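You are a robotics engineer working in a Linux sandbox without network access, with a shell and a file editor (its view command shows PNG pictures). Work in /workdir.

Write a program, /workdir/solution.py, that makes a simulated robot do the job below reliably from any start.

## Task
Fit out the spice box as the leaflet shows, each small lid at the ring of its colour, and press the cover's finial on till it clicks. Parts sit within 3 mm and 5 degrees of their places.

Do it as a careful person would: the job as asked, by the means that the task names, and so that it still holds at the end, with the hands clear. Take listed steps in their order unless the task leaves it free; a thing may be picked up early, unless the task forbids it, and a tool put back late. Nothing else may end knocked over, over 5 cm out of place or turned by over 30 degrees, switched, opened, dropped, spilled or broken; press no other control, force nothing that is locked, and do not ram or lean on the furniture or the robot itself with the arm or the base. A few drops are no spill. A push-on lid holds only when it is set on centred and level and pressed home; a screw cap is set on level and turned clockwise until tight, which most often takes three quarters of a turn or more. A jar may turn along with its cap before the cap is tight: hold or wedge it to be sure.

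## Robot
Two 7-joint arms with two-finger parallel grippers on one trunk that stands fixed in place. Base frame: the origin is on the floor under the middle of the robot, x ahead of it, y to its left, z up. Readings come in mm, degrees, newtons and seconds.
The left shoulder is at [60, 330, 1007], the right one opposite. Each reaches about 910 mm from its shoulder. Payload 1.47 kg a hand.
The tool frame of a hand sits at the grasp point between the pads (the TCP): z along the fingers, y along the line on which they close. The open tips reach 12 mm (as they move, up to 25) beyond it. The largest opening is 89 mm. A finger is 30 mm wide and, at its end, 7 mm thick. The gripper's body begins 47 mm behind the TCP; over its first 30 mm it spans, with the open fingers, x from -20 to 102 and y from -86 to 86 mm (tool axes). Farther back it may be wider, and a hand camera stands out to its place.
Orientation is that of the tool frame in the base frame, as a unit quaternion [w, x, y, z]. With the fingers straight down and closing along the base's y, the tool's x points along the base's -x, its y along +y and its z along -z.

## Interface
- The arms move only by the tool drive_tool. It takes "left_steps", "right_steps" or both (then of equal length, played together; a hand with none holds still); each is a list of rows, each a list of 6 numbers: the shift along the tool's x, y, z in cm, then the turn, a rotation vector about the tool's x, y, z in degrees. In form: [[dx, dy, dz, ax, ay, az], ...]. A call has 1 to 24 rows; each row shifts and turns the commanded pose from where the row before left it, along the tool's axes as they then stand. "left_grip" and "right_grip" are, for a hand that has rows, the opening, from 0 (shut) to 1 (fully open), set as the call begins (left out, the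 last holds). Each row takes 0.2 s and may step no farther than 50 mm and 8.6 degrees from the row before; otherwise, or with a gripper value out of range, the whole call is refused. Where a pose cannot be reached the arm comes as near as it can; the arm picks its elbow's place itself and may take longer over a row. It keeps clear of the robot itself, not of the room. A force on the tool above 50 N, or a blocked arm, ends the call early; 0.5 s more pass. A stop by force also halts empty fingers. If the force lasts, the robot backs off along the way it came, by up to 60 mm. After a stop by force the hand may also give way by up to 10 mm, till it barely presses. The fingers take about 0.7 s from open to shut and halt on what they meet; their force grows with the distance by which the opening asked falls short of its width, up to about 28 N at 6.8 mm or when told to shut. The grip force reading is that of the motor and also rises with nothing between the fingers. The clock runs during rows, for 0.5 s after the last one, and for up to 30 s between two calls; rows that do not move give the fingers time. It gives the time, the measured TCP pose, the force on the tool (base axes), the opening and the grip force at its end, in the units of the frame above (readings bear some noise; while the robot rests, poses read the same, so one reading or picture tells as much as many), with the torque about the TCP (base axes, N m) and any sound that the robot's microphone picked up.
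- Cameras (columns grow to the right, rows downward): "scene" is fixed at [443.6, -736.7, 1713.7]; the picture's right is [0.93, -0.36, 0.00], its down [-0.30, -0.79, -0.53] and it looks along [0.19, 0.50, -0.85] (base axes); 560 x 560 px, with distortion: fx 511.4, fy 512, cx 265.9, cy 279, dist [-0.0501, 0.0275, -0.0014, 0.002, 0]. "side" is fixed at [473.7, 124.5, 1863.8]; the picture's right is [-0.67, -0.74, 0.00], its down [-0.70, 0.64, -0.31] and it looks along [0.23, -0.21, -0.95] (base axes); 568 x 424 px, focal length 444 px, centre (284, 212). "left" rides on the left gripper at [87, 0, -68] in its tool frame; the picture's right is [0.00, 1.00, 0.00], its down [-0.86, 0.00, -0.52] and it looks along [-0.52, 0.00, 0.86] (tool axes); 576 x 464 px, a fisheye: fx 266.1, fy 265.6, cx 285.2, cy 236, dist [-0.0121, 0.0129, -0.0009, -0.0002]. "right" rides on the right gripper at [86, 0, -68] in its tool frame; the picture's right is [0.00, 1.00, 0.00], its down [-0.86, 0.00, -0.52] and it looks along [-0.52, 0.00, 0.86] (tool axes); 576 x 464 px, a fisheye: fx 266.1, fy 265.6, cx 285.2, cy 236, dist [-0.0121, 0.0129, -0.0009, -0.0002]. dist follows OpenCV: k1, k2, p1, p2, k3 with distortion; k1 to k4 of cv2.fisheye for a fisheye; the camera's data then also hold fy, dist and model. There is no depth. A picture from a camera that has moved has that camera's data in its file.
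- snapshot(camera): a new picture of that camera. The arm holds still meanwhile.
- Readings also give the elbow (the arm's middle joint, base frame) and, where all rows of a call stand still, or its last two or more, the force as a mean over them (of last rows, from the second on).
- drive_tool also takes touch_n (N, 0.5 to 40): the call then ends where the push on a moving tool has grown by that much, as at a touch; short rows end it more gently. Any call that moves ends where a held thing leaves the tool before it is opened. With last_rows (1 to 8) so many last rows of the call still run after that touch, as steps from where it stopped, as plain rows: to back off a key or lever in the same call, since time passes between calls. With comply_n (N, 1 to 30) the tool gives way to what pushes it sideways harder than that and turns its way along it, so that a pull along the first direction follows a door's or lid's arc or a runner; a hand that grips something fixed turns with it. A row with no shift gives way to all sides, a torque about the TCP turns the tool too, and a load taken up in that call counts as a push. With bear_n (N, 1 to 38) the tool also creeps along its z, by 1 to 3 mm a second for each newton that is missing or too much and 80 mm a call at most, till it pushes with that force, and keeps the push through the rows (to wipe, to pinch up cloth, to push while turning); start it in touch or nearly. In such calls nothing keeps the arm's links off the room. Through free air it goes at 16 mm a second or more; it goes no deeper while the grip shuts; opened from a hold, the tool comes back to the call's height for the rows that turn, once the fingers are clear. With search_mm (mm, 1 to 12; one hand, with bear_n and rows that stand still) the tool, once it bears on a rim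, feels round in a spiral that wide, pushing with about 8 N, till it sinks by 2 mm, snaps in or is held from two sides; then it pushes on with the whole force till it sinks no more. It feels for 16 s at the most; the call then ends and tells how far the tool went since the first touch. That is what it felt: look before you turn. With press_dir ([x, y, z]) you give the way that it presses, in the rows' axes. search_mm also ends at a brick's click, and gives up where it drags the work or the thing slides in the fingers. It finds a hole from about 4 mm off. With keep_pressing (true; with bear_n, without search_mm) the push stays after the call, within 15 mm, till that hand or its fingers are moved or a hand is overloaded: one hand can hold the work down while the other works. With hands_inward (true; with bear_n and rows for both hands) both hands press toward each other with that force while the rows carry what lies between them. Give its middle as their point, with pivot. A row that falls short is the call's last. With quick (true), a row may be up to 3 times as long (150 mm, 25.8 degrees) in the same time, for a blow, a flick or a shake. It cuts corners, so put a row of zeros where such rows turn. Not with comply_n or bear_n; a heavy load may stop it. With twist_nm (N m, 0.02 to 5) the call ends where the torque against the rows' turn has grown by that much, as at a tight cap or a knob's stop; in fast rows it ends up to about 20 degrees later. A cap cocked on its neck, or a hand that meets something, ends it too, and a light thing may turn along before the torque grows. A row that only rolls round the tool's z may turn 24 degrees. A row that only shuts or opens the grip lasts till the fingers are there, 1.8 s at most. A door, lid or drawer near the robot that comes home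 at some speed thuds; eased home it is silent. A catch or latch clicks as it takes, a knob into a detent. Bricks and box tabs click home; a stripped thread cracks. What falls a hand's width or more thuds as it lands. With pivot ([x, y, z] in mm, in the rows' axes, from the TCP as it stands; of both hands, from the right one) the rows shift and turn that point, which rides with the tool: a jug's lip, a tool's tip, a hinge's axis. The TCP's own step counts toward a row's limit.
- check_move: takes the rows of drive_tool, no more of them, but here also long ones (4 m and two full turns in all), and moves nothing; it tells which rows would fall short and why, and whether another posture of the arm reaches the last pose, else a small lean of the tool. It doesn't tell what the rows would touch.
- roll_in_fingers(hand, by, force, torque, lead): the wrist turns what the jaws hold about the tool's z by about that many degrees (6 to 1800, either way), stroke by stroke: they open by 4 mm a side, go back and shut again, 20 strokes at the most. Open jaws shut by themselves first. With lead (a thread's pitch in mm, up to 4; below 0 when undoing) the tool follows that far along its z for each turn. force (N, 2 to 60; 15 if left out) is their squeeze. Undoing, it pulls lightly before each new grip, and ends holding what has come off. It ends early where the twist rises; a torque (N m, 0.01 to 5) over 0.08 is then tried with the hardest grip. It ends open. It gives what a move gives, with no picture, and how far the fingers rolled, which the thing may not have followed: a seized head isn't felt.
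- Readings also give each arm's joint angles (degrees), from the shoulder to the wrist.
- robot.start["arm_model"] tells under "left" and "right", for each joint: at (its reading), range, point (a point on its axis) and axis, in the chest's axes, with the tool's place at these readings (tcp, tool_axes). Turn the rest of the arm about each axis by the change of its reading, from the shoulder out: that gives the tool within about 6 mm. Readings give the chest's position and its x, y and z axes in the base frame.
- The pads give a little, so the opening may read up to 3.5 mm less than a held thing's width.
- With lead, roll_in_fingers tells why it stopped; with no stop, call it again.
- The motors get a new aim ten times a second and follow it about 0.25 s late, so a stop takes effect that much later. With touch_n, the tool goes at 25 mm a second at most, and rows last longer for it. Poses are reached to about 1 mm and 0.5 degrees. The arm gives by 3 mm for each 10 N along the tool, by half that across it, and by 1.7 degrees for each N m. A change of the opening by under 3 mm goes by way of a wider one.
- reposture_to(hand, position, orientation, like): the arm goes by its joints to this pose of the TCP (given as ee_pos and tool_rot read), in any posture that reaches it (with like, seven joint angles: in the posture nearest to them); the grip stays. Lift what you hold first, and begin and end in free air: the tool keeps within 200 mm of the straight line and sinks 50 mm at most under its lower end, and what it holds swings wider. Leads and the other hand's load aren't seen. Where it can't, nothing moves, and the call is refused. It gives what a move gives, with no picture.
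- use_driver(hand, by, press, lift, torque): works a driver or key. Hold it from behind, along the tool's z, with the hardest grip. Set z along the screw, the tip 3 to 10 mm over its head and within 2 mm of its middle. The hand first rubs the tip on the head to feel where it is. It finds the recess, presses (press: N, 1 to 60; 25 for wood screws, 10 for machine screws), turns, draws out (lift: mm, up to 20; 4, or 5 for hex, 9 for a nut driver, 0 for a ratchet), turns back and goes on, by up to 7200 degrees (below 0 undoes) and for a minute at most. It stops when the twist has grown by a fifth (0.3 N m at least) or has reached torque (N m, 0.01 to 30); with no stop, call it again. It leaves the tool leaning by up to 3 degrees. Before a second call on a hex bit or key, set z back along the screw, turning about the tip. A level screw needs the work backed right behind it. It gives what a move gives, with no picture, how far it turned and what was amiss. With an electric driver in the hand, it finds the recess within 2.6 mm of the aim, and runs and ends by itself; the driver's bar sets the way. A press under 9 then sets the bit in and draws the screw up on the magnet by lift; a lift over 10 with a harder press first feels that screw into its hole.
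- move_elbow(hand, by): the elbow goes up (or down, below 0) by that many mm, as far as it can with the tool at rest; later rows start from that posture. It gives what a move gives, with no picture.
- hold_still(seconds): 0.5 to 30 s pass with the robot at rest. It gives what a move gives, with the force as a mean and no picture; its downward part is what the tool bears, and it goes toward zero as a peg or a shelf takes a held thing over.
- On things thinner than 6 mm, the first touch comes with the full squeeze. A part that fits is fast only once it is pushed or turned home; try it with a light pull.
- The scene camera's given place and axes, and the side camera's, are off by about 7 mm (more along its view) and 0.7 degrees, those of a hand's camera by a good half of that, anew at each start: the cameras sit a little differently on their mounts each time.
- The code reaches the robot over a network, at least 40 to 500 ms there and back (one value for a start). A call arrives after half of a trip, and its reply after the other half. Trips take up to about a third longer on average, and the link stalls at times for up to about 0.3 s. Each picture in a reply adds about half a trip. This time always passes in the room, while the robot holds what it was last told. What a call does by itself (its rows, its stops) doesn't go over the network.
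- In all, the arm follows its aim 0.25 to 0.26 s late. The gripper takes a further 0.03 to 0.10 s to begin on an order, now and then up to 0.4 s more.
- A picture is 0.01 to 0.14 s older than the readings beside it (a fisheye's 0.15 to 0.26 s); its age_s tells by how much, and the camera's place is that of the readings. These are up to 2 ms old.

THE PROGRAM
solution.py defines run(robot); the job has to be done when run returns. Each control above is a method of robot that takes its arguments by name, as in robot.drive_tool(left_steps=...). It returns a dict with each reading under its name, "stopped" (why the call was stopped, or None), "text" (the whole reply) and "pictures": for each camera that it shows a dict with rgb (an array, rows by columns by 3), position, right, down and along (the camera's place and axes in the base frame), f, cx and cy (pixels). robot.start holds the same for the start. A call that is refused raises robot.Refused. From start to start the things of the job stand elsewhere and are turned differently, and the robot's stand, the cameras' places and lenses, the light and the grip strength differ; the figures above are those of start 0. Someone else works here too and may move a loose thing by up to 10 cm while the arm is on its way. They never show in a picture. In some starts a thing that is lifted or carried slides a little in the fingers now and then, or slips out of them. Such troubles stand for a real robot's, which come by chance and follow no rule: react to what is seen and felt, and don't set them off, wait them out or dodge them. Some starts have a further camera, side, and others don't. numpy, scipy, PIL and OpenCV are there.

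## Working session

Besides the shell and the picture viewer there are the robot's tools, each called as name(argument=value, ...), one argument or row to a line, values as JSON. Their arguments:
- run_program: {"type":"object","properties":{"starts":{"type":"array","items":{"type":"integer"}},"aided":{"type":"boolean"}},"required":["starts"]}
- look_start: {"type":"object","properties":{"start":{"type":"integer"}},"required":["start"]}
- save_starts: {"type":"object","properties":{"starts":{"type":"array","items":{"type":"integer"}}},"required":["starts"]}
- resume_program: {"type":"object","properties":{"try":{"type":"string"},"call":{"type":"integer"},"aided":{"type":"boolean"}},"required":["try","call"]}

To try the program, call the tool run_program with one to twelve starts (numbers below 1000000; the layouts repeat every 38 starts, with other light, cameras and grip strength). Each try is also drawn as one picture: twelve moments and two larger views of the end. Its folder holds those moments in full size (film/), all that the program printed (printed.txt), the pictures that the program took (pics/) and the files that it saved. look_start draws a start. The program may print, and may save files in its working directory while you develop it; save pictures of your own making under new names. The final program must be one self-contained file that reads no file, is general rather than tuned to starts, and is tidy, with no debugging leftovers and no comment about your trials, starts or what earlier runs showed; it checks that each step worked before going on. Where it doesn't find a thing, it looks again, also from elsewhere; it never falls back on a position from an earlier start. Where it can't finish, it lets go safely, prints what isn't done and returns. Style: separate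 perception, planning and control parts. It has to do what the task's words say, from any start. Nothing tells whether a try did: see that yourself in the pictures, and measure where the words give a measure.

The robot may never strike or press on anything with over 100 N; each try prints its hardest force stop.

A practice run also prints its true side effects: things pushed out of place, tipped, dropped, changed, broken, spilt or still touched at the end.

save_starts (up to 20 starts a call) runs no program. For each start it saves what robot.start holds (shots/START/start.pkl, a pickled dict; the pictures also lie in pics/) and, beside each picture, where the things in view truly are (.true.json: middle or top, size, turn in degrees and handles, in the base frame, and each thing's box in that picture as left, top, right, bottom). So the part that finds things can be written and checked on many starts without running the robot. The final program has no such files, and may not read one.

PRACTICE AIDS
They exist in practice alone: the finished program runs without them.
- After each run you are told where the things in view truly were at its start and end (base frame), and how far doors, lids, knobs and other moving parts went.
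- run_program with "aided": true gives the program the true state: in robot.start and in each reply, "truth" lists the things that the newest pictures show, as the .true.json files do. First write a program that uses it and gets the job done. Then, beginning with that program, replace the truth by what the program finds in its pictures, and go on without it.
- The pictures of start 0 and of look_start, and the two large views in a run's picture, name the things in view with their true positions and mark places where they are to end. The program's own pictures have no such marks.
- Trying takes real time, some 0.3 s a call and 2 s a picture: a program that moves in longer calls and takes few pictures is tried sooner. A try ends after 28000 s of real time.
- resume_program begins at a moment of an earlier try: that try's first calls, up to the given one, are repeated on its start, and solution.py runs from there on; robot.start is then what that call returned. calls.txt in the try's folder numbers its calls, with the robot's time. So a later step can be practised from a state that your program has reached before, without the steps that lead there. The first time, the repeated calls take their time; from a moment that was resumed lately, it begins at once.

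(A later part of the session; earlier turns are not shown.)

View /workdir/v/a.png

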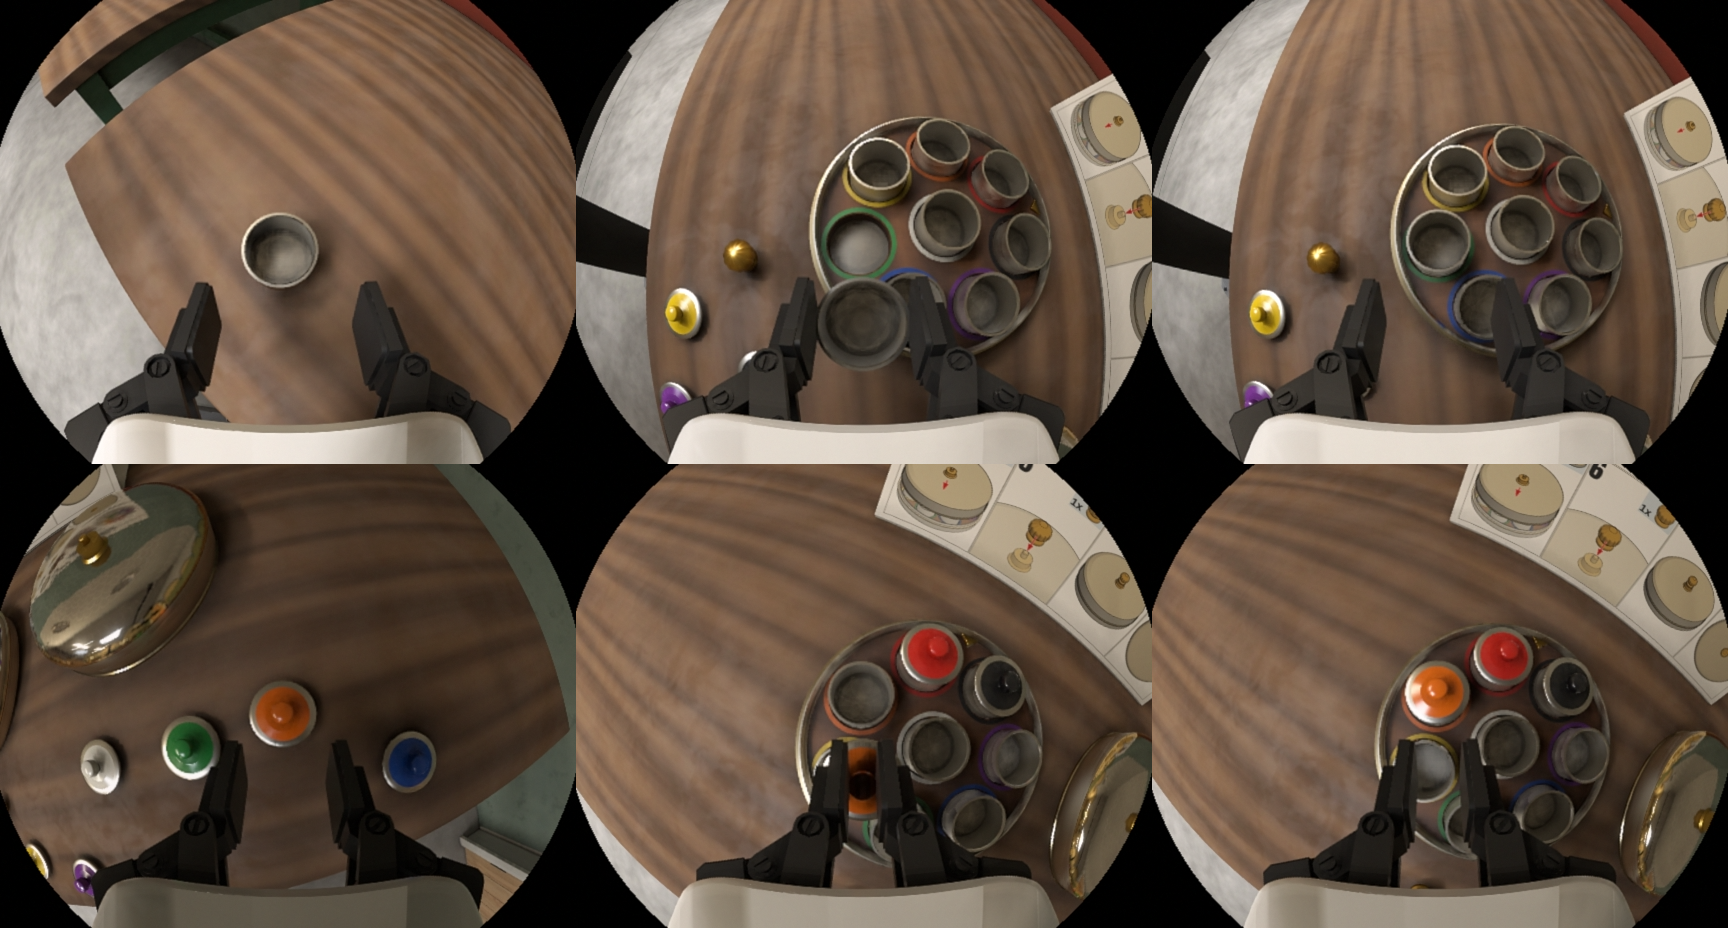

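```bash
cd /workdir && ls && wc -l src/*.py dev/*.py && cat src/a_head.py src/b_perception.py
```

```text
build.py
cal0.py
cal1.py
crop.py
dev
kin.py
lg.sh
m1.py
m2.py
m3.py
m4.py
m5.py
m6.py
mont.py
off.py
pics
runs
shots
solution.py
src
start0
t1.py
t2.py
t3.py
t4.py
tr.sh
v
vis0.py
  120 src/a_head.py
  356 src/b_perception.py
  108 src/c_planning.py
   97 src/d_control.py
  204 src/e_job.py
   59 dev/base.py
   28 dev/e1.py
   54 dev/e2.py
   26 dev/e3.py
   58 dev/wrap.py
   29 dev/x1.py
   15 dev/x2.py
   10 dev/x3.py
 1164 total
"""Fit out the spice box: liner, eight cups, eight lids, cover, finial.

The box stands near the end of the arms' reach, so the hands lean outward and pinch with the
lower corner of their fingers. The hand's camera is then on top and looks down on what it holds.

Lengths are in mm, angles in degrees, forces in newtons; places are in the base frame.
"""
from collections import namedtuple
from dataclasses import dataclass

import cv2
import numpy as np
from scipy.ndimage import gaussian_filter1d, maximum_filter
from scipy.optimize import least_squares
from scipy.spatial.transform import Rotation

# ======================================================================================
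# The parts and the robot
# ======================================================================================

BENCH_HEIGHT = 740.0                                  # first guess; measured on the liner
WORK_AREA = ((480.0, 1020.0), (-780.0, 480.0))        # x and y range that is searched

# Heights count from the underside of each part.
BOX_RADIUS, BOX_RIM, BOX_HEIGHT, BOX_FLOOR = 104.5, (98.3, 100.3), 30.0, 4.0
KEY_BASE, KEY_APEX, KEY_WIDTH, KEY_HEIGHT = 98.3, 91.0, 15.0, 20.0
LINER_RADIUS, LINER_HEIGHT, HOLE_PITCH, RING = 97.0, 16.0, 68.2, (25.0, 28.5)
SPAN, SPAN_DEPTH, SPAN_OPENING = 60.0, 13.0, 84.0      # the pinch in two holes with one between
LINER_TOP = BOX_FLOOR + LINER_HEIGHT

# A round part: the circles that it is known by and their height; how high, how wide and from
# what opening it is pinched; the height of its underside once it is seated, and how far above
# that it begins to engage.
Kind = namedtuple("Kind", "name radius height mark mark_height pinch width opening seat lead")
CUP = Kind("cup", 23.0, 36.0, (21.0, 23.0), 36.0, 25.0, 46.0, 66.0, 4.0, 16.0)
LID = Kind("lid", 23.7, 26.0, (18.9, 23.7), 8.0, 13.0, 14.0, 40.0, 34.0, 6.0)
COVER = Kind("cover", 105.0, 70.0, (12.0,), 61.0, 52.5, 24.0, 50.0, 20.0, 10.0)
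FINIAL = Kind("finial", 12.3, 29.0, (12.3,), 16.0, 9.0, 24.6, 50.0, 82.0, 8.0)

# The rings, anticlockwise from the liner's notch as on the leaflet; the middle one is last.
COLOURS = ("red", "orange", "yellow", "green", "blue", "purple", "black", "white")
PAINT = {"red": (195, 45, 40), "orange": (235, 115, 35), "yellow": (240, 200, 45),
         "green": (55, 140, 65), "blue": (50, 85, 170), "purple": (130, 60, 155),
         "black": (45, 43, 42), "white": (230, 225, 212)}

FULL_OPENING, FINGER_HALF_WIDTH = 89.0, 15.0
SHOULDERS = {"left": (60.0, 330.0, 0.0), "right": (60.0, -330.0, 0.0)}    # from the chest
ARM_LENGTH, WRIST_OFFSET, HAND_LENGTH = 649.0, 76.0, 247.0
UP = np.array([0.0, 0.0, 1.0])

Pose = namedtuple("Pose", "place axes")


def heading(azimuth):
    """The level unit vector(s) at this angle from the base's x."""
    angle = np.radians(azimuth)
    return np.stack([np.cos(angle), np.sin(angle), np.zeros_like(angle)], -1)


def azimuth_of(vector):
    return float(np.degrees(np.arctan2(vector[1], vector[0])))


def wrapped(angle):
    return (angle + 180.0) % 360.0 - 180.0


def turned(rotation_vector):
    return Rotation.from_rotvec(rotation_vector, degrees=True).as_matrix()


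def turn_between(first, second):
    """The rotation vector, in the first axes, that brings them onto the second."""
    return Rotation.from_matrix(first.T @ second).as_rotvec(degrees=True)


def at_height(place, height):
    return np.array([place[0], place[1], height], float)


def raised(pose, height):
    return Pose(pose.place + height * UP, pose.axes)


def composed(frame, pose):
    """A pose that is given in a frame, in the base frame."""
    return Pose(frame.place + frame.axes @ pose.place, frame.axes @ pose.axes)


def seen_from(frame, pose):
    """A pose in the base frame, in the given frame."""
    return Pose(frame.axes.T @ (pose.place - frame.place), frame.axes.T @ pose.axes)


def apart(first, second):
    """The level distance between two places."""
    return float(np.hypot(first[0] - second[0], first[1] - second[1]))


def hole_offsets(notch):
    """The holes' middles from the liner's middle, in the order of COLOURS."""
    return np.vstack([HOLE_PITCH * heading(notch + (np.arange(7) + 0.5) * 360 / 7), np.zeros(3)])


def tip_reach(opening):
    """How far the finger tips stand beyond the TCP; the linkage swings them out as it shuts."""
    return float(np.interp(opening, (0, 22, 49, 70, 89), (24.3, 25.3, 22.8, 18.5, 12.3)))


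def hand_blocks(opening):
    """Fingers, knuckles, links and body as (x, y, z) ranges in the tool frame."""
    tip, gap, half = tip_reach(opening), opening / 2, FINGER_HALF_WIDTH
    side = (((-half, half), (gap, gap + 7), (tip - 15, tip)),
            ((-half, half), (gap, gap + 11.5), (tip - 48, tip - 15)),
            ((-half, half), (gap + 2, gap + 25), (tip - 66, tip - 42)),
            ((-half, half), (gap, min(gap + 62, 86)), (-60, tip - 58)))
    mirrored = tuple((x, (-y[1], -y[0]), z) for x, y, z in side)
    return side + mirrored + (((-20, 20), (-86, 86), (-77, -47)),)


# ======================================================================================
# Perception
# ======================================================================================

Circle = namedtuple("Circle", "middle score")


def picture_axes(picture):
    left, _, right = np.linalg.svd(np.column_stack([picture[k] for k in ("right", "down", "along")]))
    return left @ right


class Mount:
    """Where a camera sits on its tool: as given, and the correction (shift, turn) found for it."""

    def __init__(self, picture, tool):
        self.axes = tool.axes.T @ picture_axes(picture)
        self.place = tool.axes.T @ (np.asarray(picture["position"], float) - tool.place)
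        self.correction = np.zeros(6)


class View:
    """A picture of a hand's fisheye camera, with its geometry and a mask of the hand itself."""

    def __init__(self, picture, mount, tcp, opening):
        self.image = np.asarray(picture["rgb"], np.float32)
        self.focal = np.array([picture["f"], picture["fy"]])
        self.centre = np.array([picture["cx"], picture["cy"]])
        self.bend = np.asarray(picture["dist"], float)
        self.mount = mount
        self.tool = Pose(tcp, picture_axes(picture) @ mount.axes.T)
        self.correct(mount.correction)
        self.clear = self._clear_of_hand(opening)

    def correct(self, correction):
        self.place = self.tool.place + self.tool.axes @ (self.mount.place + correction[:3])
        self.axes = self.tool.axes @ self.mount.axes @ turned(correction[3:6])

    def _stretch(self, angle):
        square, k = angle * angle, self.bend
        return 1 + square * (k[0] + square * (k[1] + square * (k[2] + square * k[3])))

    def project(self, points):
        local = (points - self.place) @ self.axes
        aside = np.hypot(local[..., 0], local[..., 1]) + 1e-9
        angle = np.arctan2(aside, local[..., 2])
        return local[..., :2] * (angle * self._stretch(angle) / aside)[..., None] * self.focal + self.centre

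    def on_level(self, pixels, height):
        """Where the rays of these pixels meet a level plane."""
        flat = (pixels - self.centre) / self.focal
        bent = np.linalg.norm(flat, axis=-1, keepdims=True) + 1e-12
        angle = bent
        for _ in range(6):
            angle = bent / self._stretch(angle)
        rays = np.concatenate([flat * np.sin(angle) / bent, np.cos(angle)], -1) @ self.axes.T
        return self.place + rays * (height - self.place[2]) / rays[..., 2:]

    def sample(self, points):
        """The colours at a 2-D array of points, and which of the points the camera can see."""
        pixels = self.project(points).astype(np.float32)
        return (cv2.remap(self.image, pixels, None, cv2.INTER_CUBIC),
                cv2.remap(self.clear, pixels, None, cv2.INTER_NEAREST))

    def _clear_of_hand(self, opening):
        rows, columns = self.image.shape[:2]
        clear = np.zeros((rows, columns), np.uint8)
        cv2.circle(clear, tuple(int(c) for c in self.centre), columns // 2 - 4, 1, -1)
        for block in hand_blocks(opening):
            grid = np.stack(np.meshgrid(*(np.linspace(*span, 4) for span in block)), -1).reshape(-1, 3)
            pixels = self.project(self.tool.place + grid @ self.tool.axes.T)
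            cv2.fillConvexPoly(clear, cv2.convexHull(pixels.round().astype(np.int32)), 0)
        return cv2.erode(clear, np.ones((7, 7), np.uint8), borderValue=0).astype(np.float32)


def level_grid(xs, ys, height):
    return np.stack(np.broadcast_arrays(xs[:, None], ys[None, :], float(height)), -1)


def grid_around(middle, half, step):
    offsets = np.arange(-round(half / step), round(half / step) + 1) * step
    return level_grid(middle[0] + offsets, middle[1] + offsets, middle[2])


def correlate(field, kernel):
    return cv2.filter2D(field.astype(np.float32), -1, kernel.astype(np.float32), borderType=cv2.BORDER_CONSTANT)


def kernel_offsets(radius, step):
    offsets = np.arange(-int(radius / step) - 1, int(radius / step) + 2) * step
    return np.meshgrid(offsets, offsets, indexing="ij")


def ring_map(view, grid, radii):
    """For each grid point: how well edges run along circles round it (-1..1), and the share seen.

    Only the edges' direction counts, so bright steel that mirrors the bench is found as well."""
    step = grid[1, 0, 0] - grid[0, 0, 0]
    colours, seen = view.sample(grid)
    colours = cv2.GaussianBlur(colours, (0, 0), 0.6 / step)
    along_x, along_y = np.gradient(colours, step, axis=(0, 1))
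    xx, yy, xy = (along_x ** 2).sum(-1), (along_y ** 2).sum(-1), (along_x * along_y).sum(-1)
    weight = seen / (xx + yy + 25.0)
    x, y = kernel_offsets(max(radii) + 2, step)
    band = sum(np.exp(-0.5 * ((np.hypot(x, y) - radius) / 0.6) ** 2) for radius in radii)
    band /= band.sum()
    double = 2 * np.arctan2(y, x)
    total = correlate((xx - yy) * weight, band * np.cos(double)) + correlate(2 * xy * weight, band * np.sin(double))
    share = correlate(seen, band)
    return total / np.maximum(share, 0.5), share


def brassiness(colours):
    red, green, blue = np.moveaxis(colours, -1, 0)
    return (np.minimum(green, 2 * red - green) - blue) / (red + 15.0)


def brass_map(view, grid, radii):
    """For each grid point: how much brassier a disc is than its surroundings, and the share seen."""
    step, radius = grid[1, 0, 0] - grid[0, 0, 0], radii[0]
    colours, seen = view.sample(grid)
    brass = np.clip(brassiness(colours), 0.1, 0.6) * seen
    distance = np.hypot(*kernel_offsets(2 * radius, step))
    disc, border = distance < radius, (distance > 1.3 * radius) & (distance < 2 * radius)
    share = correlate(seen, disc / disc.sum())
    inside = correlate(brass, disc / disc.sum()) / np.maximum(share, 0.5)
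    outside = correlate(brass, border) / np.maximum(correlate(seen, border), 1.0)
    return inside - outside, share


def refine_circle(view, middle, radii, free_height=False):
    """Centres concentric level circles on the edges of the picture, to a fraction of a pixel."""
    middle, step = np.array(middle, float), 0.1
    spokes = heading(np.linspace(0, 360, int(np.clip(4 * max(radii), 72, 240)), endpoint=False))
    for span, stride in ((1.5, 0.3), (0.6, 0.1)):
        lengths = np.arange(min(radii) - 4.5, max(radii) + 4.5, step)
        colours, seen = view.sample(middle + spokes[:, None] * lengths[None, :, None])
        edge = np.linalg.norm(gaussian_filter1d(colours, 3.0, axis=1, order=1), axis=-1) * seen / step
        edge /= edge.max(1, keepdims=True) + 10.0
        shifts = np.arange(-span, span + 1e-6, stride)
        trials = np.stack(np.meshgrid(shifts, shifts, shifts if free_height else [0.0]), -1).reshape(-1, 3)
        outward = trials[:, :2] @ spokes[:, :2].T + trials[:, 2:]
        votes = sum(edge[np.arange(len(spokes)), np.rint((radius + outward - lengths[0]) / step).astype(int)]
                    for radius in radii).mean(1)
        weights = np.exp((votes - votes.max()) / (0.01 * votes.max() + 1e-9))
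        shift_x, shift_y, growth = weights @ trials / weights.sum()
        middle += (shift_x, shift_y, 0.0)
        middle = view.place + (middle - view.place) * np.mean(radii) / (np.mean(radii) + growth)
    return middle


def find_circle(view, guess, radii, reach, free_height=False):
    """The best level circle of these radii within reach of the guess."""
    step = 0.5 if max(radii) + reach < 60 else 1.0
    grid = grid_around(guess, reach + max(radii) + 4, step)
    score, _ = ring_map(view, grid, radii)
    score[np.linalg.norm(grid - guess, axis=-1) > reach] = -1.0
    best = np.unravel_index(score.argmax(), score.shape)
    return Circle(refine_circle(view, grid[best], radii, free_height), float(score[best]))


def paint_at(view, middle, inner, outer):
    """The colour of a painted band, from those of its pixels that have the least glare."""
    spokes = heading(np.arange(0, 360, 5.0))
    colours, seen = view.sample(middle + spokes[:, None] * np.linspace(inner, outer, 5)[None, :, None])
    colours = colours[seen > 0]
    if len(colours) < 30:
        return None
    return np.median(colours[colours.min(1) <= np.percentile(colours.min(1), 60)], axis=0)


def paint_mismatch(colour):
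    """How unlike each of COLOURS this colour is."""
    def traits(rgb):
        rgb = np.maximum(np.asarray(rgb, float), 0.0)
        tint = (rgb - rgb.min()) / (rgb.max() - rgb.min() + 0.12 * rgb.max() + 8.0)
        strength = np.clip((rgb.max() - rgb.min()) / (rgb.max() + 10.0) / 0.4, 0.0, 1.0)
        return np.r_[tint * strength ** 2, 0.6 * (1 - strength ** 2) * np.log(rgb.max() + 10.0) / np.log(240.0 / 55.0)
                     - 0.6 * (1 - strength ** 2) * np.log(115.0) / np.log(240.0 / 55.0)]
    if colour is None:
        return np.ones(len(COLOURS))
    return np.array([np.linalg.norm(traits(colour) - traits(PAINT[name])) for name in COLOURS])


Liner = namedtuple("Liner", "middle notch score")


def hole_mark(kind):
    """The circles that show at a hole with this kind of part on top, and their height over the liner."""
    return (RING, 0.0) if kind is None else (kind.mark, kind.seat + kind.mark_height - LINER_TOP)


def match_holes(view, guess, reach, notches, fitted):
    """The place and turn of the liner at which the most of its holes' circles show."""
    edge, maps = int(LINER_RADIUS) + 5, {}
    for kind in set(fitted):
        radii, height = hole_mark(kind)
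        grid = grid_around(guess + height * UP, reach + edge, 1.0)
        maps[kind] = cv2.dilate(ring_map(view, grid, radii)[0], np.ones((3, 3), np.uint8))
    size, best = len(grid) - 2 * edge, Liner(guess, 0.0, -1.0)
    for notch in notches:
        corners = edge + np.rint(hole_offsets(notch)[:, :2]).astype(int)
        total = np.mean([maps[kind][i:i + size, j:j + size] for kind, (i, j) in zip(fitted, corners)], axis=0)
        i, j = np.unravel_index(total.argmax(), total.shape)
        if total[i, j] > best.score:
            best = Liner(at_height(grid[i + edge, j + edge], guess[2]), notch, float(total[i, j]))
    return best


def find_liner(view, guess, reach):
    """The liner with empty holes: the middle of its top, and the direction of its notch."""
    best = match_holes(view, guess, reach, np.arange(0, 360 / 7, 1.5), [None] * 8)
    paints = [paint_mismatch(paint_at(view, find_circle(view, hole, RING, 4).middle, RING[0] + 1.2, RING[1] - 1.2))
              for hole in best.middle + hole_offsets(best.notch)[:7]]
    first = min(range(7), key=lambda start: sum(paints[(start + k) % 7][k] for k in range(7)))
    return best._replace(notch=wrapped(best.notch + first * 360 / 7))


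def circle_at_hole(view, liner, hole, kind, reach=3.0):
    radii, height = hole_mark(kind)
    return find_circle(view, liner.middle + hole_offsets(liner.notch)[hole] + height * UP, radii, reach)


def follow_liner(view, liner, fitted, reach):
    """The liner in the box, from what stands in its holes; None if too little of that shows."""
    turns = np.arange(-24, 25, 1.5) if reach > 20 else np.arange(-4.5, 5, 1.5)
    rough = match_holes(view, liner.middle, reach, liner.notch + turns, fitted)
    circles = [circle_at_hole(view, rough, hole, kind) for hole, kind in enumerate(fitted)]
    good = [hole for hole, circle in enumerate(circles) if circle.score > 0.5]
    if len(good) < (4 if reach > 20 else 3):
        return None
    seen = np.array([circles[hole].middle[:2] for hole in good])
    fit = least_squares(lambda x: (x[:2] + hole_offsets(x[2])[good, :2] - seen).ravel(),
                        np.r_[rough.middle[:2], rough.notch], loss="soft_l1", f_scale=0.5).x
    return Liner(at_height(fit, liner.middle[2]), fit[2], rough.score)


def ring_pixels(view, liner, reach=5):
    """The index and the pixel of the middle of each ring that shows well."""
    rings = [find_circle(view, hole, RING, reach, True) for hole in liner.middle + hole_offsets(liner.notch)]
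    good = [k for k, ring in enumerate(rings) if ring.score > 0.5]
    return good, view.project(np.array([rings[k].middle for k in good]).reshape(-1, 3))


def calibrate(views, liners):
    """Finds the camera's correction from several views of the liner at rest.

    Returns it with the liner's pose and the worst view's mean miss in pixels."""
    sightings = [ring_pixels(view, liner) for view, liner in zip(views, liners)]

    def misses(unknowns):
        holes = unknowns[6:9] + hole_offsets(unknowns[9])
        for view in views:
            view.correct(unknowns[:6])
        return [view.project(holes[good]) - pixels for view, (good, pixels) in zip(views, sightings)]

    def residuals(unknowns):
        return np.r_[np.concatenate(misses(unknowns)).ravel(), unknowns[:3] / 20, unknowns[3:6] / 2]

    start = np.r_[views[0].mount.correction, liners[0].middle, liners[0].notch]
    fit = least_squares(residuals, start, loss="soft_l1", f_scale=0.5).x
    worst = max(np.median(np.linalg.norm(miss, axis=1)) if len(miss) > 2 else np.inf for miss in misses(fit))
    return fit[:6], Liner(fit[6:9], fit[9], liners[0].score), worst


def liner_pose(view, liner):
    """The liner's full pose (x toward the notch) from its rings; None if too few of them show."""
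    good, pixels = ring_pixels(view, liner, 8)
    if len(good) < 4:
        return None
    model, level = hole_offsets(0.0)[good], turned(liner.notch * UP)

    def residuals(unknowns):
        return (view.project(unknowns[:3] + model @ (turned(unknowns[3:]) @ level).T) - pixels).ravel()

    fit = least_squares(residuals, np.r_[liner.middle, 0, 0, 0], loss="soft_l1", f_scale=0.3)
    return Pose(fit.x[:3], turned(fit.x[3:]) @ level) if np.median(np.abs(fit.fun)) < 1.0 else None


def find_key(view, box):
    """The direction of the brass key inside the box whose rim's middle is given, or None."""
    depth, across, height = np.meshgrid(np.linspace(0.05, 0.85, 5), np.linspace(-1, 1, 9), (0.5, 0.75, 1.0))
    outward = (KEY_BASE + depth * (KEY_APEX - KEY_BASE)).ravel()
    aside = (across * (1 - depth) * KEY_WIDTH / 2).ravel()
    angles = np.arange(-180, 180, 0.2)
    points = (box + heading(angles)[:, None] * outward[:, None] + heading(angles + 90)[:, None] * aside[:, None]
              + UP * (height.ravel() * KEY_HEIGHT - BOX_HEIGHT)[:, None])
    colours, seen = view.sample(points)
    brass = np.clip(brassiness(colours), 0.0, 0.45).mean(1)
    flank = 50
    contrast = brass - np.maximum(np.roll(brass, flank), np.roll(brass, -flank))
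    contrast[maximum_filter(1 - seen.min(1), 2 * flank + 1, mode="wrap") > 0] = 0.0
    best = int(contrast.argmax())
    if contrast[best] < 0.08:
        return None
    near = np.arange(-flank, flank + 1)
    weights = np.maximum(brass[(best + near) % len(angles)] - (brass[best] - 0.6 * contrast[best]), 0.0)
    return float(angles[best] + 0.2 * weights @ near / weights.sum())


def survey_map(views, height, radii, measure):
    """Joins the views' score maps on one level. A circle at another height doesn't add up."""
    xs, ys = (np.arange(*span, 1.0) for span in WORK_AREA)
    total, weights, count = (np.zeros((len(xs), len(ys)), np.float32) for _ in range(3))
    for view in views:
        near = np.abs(ys - view.place[1]) < 300 + max(radii)
        grid = level_grid(xs, ys[near], height)
        score, share = measure(view, grid, radii)
        seen = share > 0.6
        weight = seen * (300.0 / np.linalg.norm(grid - view.place, axis=-1)) ** 2
        total[:, near] += weight * cv2.dilate(score, np.ones((3, 3), np.uint8))
        weights[:, near] += weight
        count[:, near] += seen
    score = total / (weights + 1e-6) * np.where(count > 1, 1.0, 0.7)
    peaks = np.argwhere((score == maximum_filter(score, 31)) & (score > 0.05))
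    return sorted((Circle(np.array([xs[i], ys[j], height]), float(score[i, j])) for i, j in peaks),
                  key=lambda circle: -circle.score)




@dataclass(eq=False)
class Part:
    """A loose part: the middle of its underside and, for a lid, how unlike each colour it is."""
    kind: Kind
    place: np.ndarray
    mismatch: np.ndarray = None


def lid_mismatch(views, place):
    """How unlike each of COLOURS the lid at this place is, by the views that see it best."""
    disc = place + (LID.mark_height + 1) * UP
    paints = [paint_at(view, disc, 9.0, 16.5) for view in sorted(views, key=lambda view: apart(view.place, disc))]
    return np.mean([paint_mismatch(paint) for paint in paints if paint is not None][:3] or [paint_mismatch(None)], axis=0)


def find_parts(views, bench, box):
    """The loose parts that stand upright on the bench, the surest first."""
    parts = []

    def add(kind, circle):
        place = at_height(circle.middle, bench)
        if (apart(place, box) > BOX_RADIUS + kind.radius - 15
                and all(apart(place, part.place) > part.kind.radius + kind.radius - 12 for part in parts)):
            parts.append(Part(kind, place, lid_mismatch(views, place) if kind is LID else None))
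            trace("part", kind.name, place[:2], circle.score, "" if kind is not LID else (COLOURS[parts[-1].mismatch.argmin()], np.sort(parts[-1].mismatch)[:2]))  #dbg
            return True
        return False

    small = [(kind, circle) for kind in (CUP, LID)
             for circle in survey_map(views, bench + kind.mark_height, kind.mark, ring_map) if circle.score > 0.52]
    for kind, circle in sorted(small, key=lambda found: -found[1].score):
        add(kind, circle)
    any(add(COVER, circle) for circle in survey_map(views, bench + 10, (104.5,), ring_map) if circle.score > 0.25)
    any(add(FINIAL, circle) for circle in survey_map(views, bench + FINIAL.mark_height, FINIAL.mark, brass_map) if circle.score > 0.12)
    return parts
```

```bash
cd /workdir && cat src/c_planning.py src/d_control.py
```

```text
# ======================================================================================
# Planning
# ======================================================================================

Obstacle = namedtuple("Obstacle", "top radius")        # an upright cylinder; top is its top's middle


def hand_axes(azimuth, tilt):
    """Fingers down and leaning toward the azimuth, closing level, with the camera on top."""
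    ahead, angle = heading(azimuth), np.radians(tilt)
    x, z = np.cos(angle) * ahead + np.sin(angle) * UP, np.sin(angle) * ahead - np.cos(angle) * UP
    return np.column_stack([x, np.cross(z, x), z])


def pinch_pose(corner, azimuth, tilt, width):
    """The pose at which the lower corners of the fingers flank a point."""
    axes = hand_axes(azimuth, tilt)
    return Pose(corner - axes @ (-FINGER_HALF_WIDTH, 0.0, tip_reach(width)), axes)


def spare_reach(shoulder, pose):
    """How much farther the arm could stretch at this pose."""
    wrist = pose.place - HAND_LENGTH * pose.axes[:, 2] - shoulder
    along = wrist @ pose.axes[:, 2]
    return ARM_LENGTH - np.hypot(along, np.linalg.norm(wrist - along * pose.axes[:, 2]) - WRIST_OFFSET)


def viewing_pose(shoulder, camera, eye, swing=0.0, tilt=35.0):
    """The pose that brings the camera to the eye point, or as near as the arm reaches with ease."""
    outward = azimuth_of(eye - shoulder)
    axes = hand_axes(outward + swing, tilt)
    poses = (Pose(eye - axes @ camera - back * heading(outward), axes) for back in range(0, 600, 5))
    return next(pose for pose in poses if spare_reach(shoulder, pose) > 20)


def clearance(pose, opening, obstacles):
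    """The least gap between the hand and the obstacles."""
    points = np.vstack([np.stack(np.meshgrid(*(np.linspace(*span, 5) for span in block)), -1).reshape(-1, 3)
                        for block in hand_blocks(opening)]) @ pose.axes.T + pose.place
    return min((np.maximum(np.linalg.norm(points[:, :2] - top[:2], axis=1) - radius, points[:, 2] - top[2]).min()
                for top, radius in obstacles), default=np.inf)


def best_pinch(shoulder, corner, tilt, width, opening, obstacles):
    """The cost and the pose of the pinch that best keeps clear of the obstacles and of a stretched arm."""
    def cost(swing, pose):
        reach = spare_reach(shoulder, pose)
        gap = clearance(pose, opening, obstacles)
        return (abs(swing) / 10 + 2 * max(0, 10 - gap) + 20 * max(0, 1 - gap)
                + max(0, 30 - reach) / 2 + (np.inf if reach < 3 else 0))

    outward = azimuth_of(corner - shoulder)
    poses = {swing: pinch_pose(corner, outward + swing, tilt, width) for swing in range(-70, 71, 10)}
    return min(((cost(*item), item[1]) for item in poses.items()), key=lambda option: option[0])


def best_tilt(shoulder, kind, corners):
    """The lean of the hand, the same at all these pinch points, that leaves the arm some reach; or None."""
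    for tilt, least in ((38, 25), (42, 20), (46, 15), (50, 6)):
        poses = (pinch_pose(corner, azimuth_of(corner - shoulder), tilt, kind.width) for corner in corners)
        if all(spare_reach(shoulder, pose) > least for pose in poses):
            return tilt
    return None


def liner_pinch(shoulder, liner, seat):
    """The tool's pose in the liner's frame that serves both where it lies and at its seat, or None.

    The fingers go into two holes with one between them: a narrower pinch wedges itself out."""
    holes = hole_offsets(0.0)[:7]
    middles = (np.roll(holes, 1, axis=0) + np.roll(holes, -1, axis=0)) / 2
    for tilt, least in ((42, 20), (46, 12), (50, 2)):
        pinches = [pinch_pose(middle - SPAN_DEPTH * UP, azimuth_of(-middle), tilt, SPAN) for middle in 1.04 * middles]
        reaches = [min(spare_reach(shoulder, composed(frame, pinch)) for frame in (liner, seat)) for pinch in pinches]
        if max(reaches) > least:
            return pinches[int(np.argmax(reaches))]
    return None


def way_over(start, goal, height):
    """Up, across and down, with the TCP no lower than the height on the way across."""
    ends = [Pose(at_height(end.place, max(end.place[2], height)), end.axes) for end in (start, goal)]
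    return ends + [goal]


def rows_along(start, way, pace):
    """The rows of drive_tool for straight legs through the poses, with a short halt at each corner."""
    rows = []
    for goal in way:
        shift, turn = goal.place - start.place, turn_between(start.axes, goal.axes)
        count = int(np.ceil(max(np.linalg.norm(shift) / pace, np.linalg.norm(turn) / 8.0) - 1e-6))
        if count and rows:
            rows.append(np.zeros(6))
        for k in range(count):
            rows.append(np.r_[(start.axes @ turned(turn * k / count)).T @ shift / 10, turn] / count)
        start = goal
    return [row.tolist() for row in rows]


def free_spot(near, radius, obstacles, usable):
    """The usable place nearest to the given one where a part has room all round, or None."""
    spots = grid_around(near, 300, 15).reshape(-1, 3)
    for spot in sorted(spots, key=lambda spot: apart(spot, near)):
        if all(apart(spot, top) > radius + other + 25 for top, other in obstacles) and usable(spot):
            return spot
    return None


# ======================================================================================
# Control
# ======================================================================================

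STILL = [0.0] * 6
ELBOW_UP = [0, -10, 0, 135, 0, 10, 0]
FAST, CARRYING = 45.0, 25.0                            # mm a row


class Trouble(Exception):
    """A step did not work; the message tells what is amiss."""


class Slipped(Trouble):
    """The part is no longer between the fingers."""


class Arm:
    """One arm with its gripper and its camera. Both arms share the newest readings."""

    def __init__(self, robot, side, readings):
        self.robot, self.side, self.readings = robot, side, readings
        self.shoulder = np.array(readings["chest position"]) + SHOULDERS[side] @ np.array(readings["chest axes"])
        self.mount = Mount(readings["pictures"][side], self.pose)
        self.load = None                               # the width of what the fingers should hold

    @property
    def pose(self):
        quaternion = np.roll(self.readings[f"{self.side}_tool_rot"], -1)
        return Pose(np.array(self.readings[f"{self.side}_ee_pos"], float), Rotation.from_quat(quaternion).as_matrix())

    @property
    def opening(self):
        return self.readings[f"{self.side}_opening"]

    def _drive(self, rows, **options):
        """Plays the rows; returns why they were stopped, or None."""
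        for first in range(0, len(rows), 24):
            self.readings.update(self.robot.drive_tool(**{f"{self.side}_steps": rows[first:first + 24]}, **options))
            if self.load and (self.opening < self.load - 5 or "left the tool" in (self.readings["stopped"] or "")):
                self.load = None
                raise Slipped("it slipped out of the fingers")
            if self.readings["stopped"]:
                return self.readings["stopped"]
        return None

    def move(self, *way, pace=FAST, opening=None, rest=0, **options):
        """Goes straight through the poses; returns why it was stopped, or None."""
        if opening is not None:
            options[f"{self.side}_grip"] = opening / FULL_OPENING
        return self._drive(rows_along(self.pose, way, pace) + [STILL] * rest, **options)

    def travel(self, goal, height, opening=None):
        """Goes to the pose by way of the height and comes to rest there."""
        for extra in (0, 0, 50):
            way = way_over(self.pose, goal, height + extra)
            stopped = self.move(*way, pace=CARRYING if self.load else FAST, opening=opening, rest=2)
            if not stopped and np.linalg.norm(self.pose.place - goal.place) < 8:
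                return
        raise Trouble(f"the {self.side} arm can't get to {goal.place.round()}")

    def steady(self, goal):
        """Trims the pose by the readings; the joints' friction leaves it a little off."""
        for _ in range(4):
            miss = goal.place - self.pose.place
            if np.hypot(*miss[:2]) < 0.5 and abs(miss[2]) < 2.0:
                return
            share = 1.0 if np.linalg.norm(miss) > 2.0 else 0.5
            self.move(Pose(self.pose.place + share * miss, goal.axes), pace=10, rest=1)

    def lower(self, goal, force, pace=5.0):
        """Goes down till the pose or a touch; returns how far above the pose it ended."""
        over = Pose(at_height(goal.place, self.pose.place[2]), goal.axes)
        self.move(over, goal, pace=pace, touch_n=force, rest=1)
        return self.pose.place[2] - goal.place[2]

    def pinch(self, width):
        """Shuts the fingers; tells whether something about that wide is between them."""
        self.move(opening=0.0, rest=1)
        self.load = self.opening if abs(self.opening - width) < 4.5 else None
        return self.load is not None

    def release(self, opening):
        self.load = None
        self.move(opening=opening, rest=1)

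    def turn_over(self, pose):
        """Brings the hand to a pose in free air by way of the joints, with the elbow up."""
        quaternion = np.roll(Rotation.from_matrix(pose.axes).as_quat(), 1)
        self.readings.update(self.robot.reposture_to(
            hand=self.side, position=pose.place.tolist(), orientation=quaternion.tolist(), like=ELBOW_UP))

    def look(self):
        picture = self.robot.snapshot(camera=self.side)["pictures"][self.side]
        return View(picture, self.mount, self.pose.place, self.opening)
```

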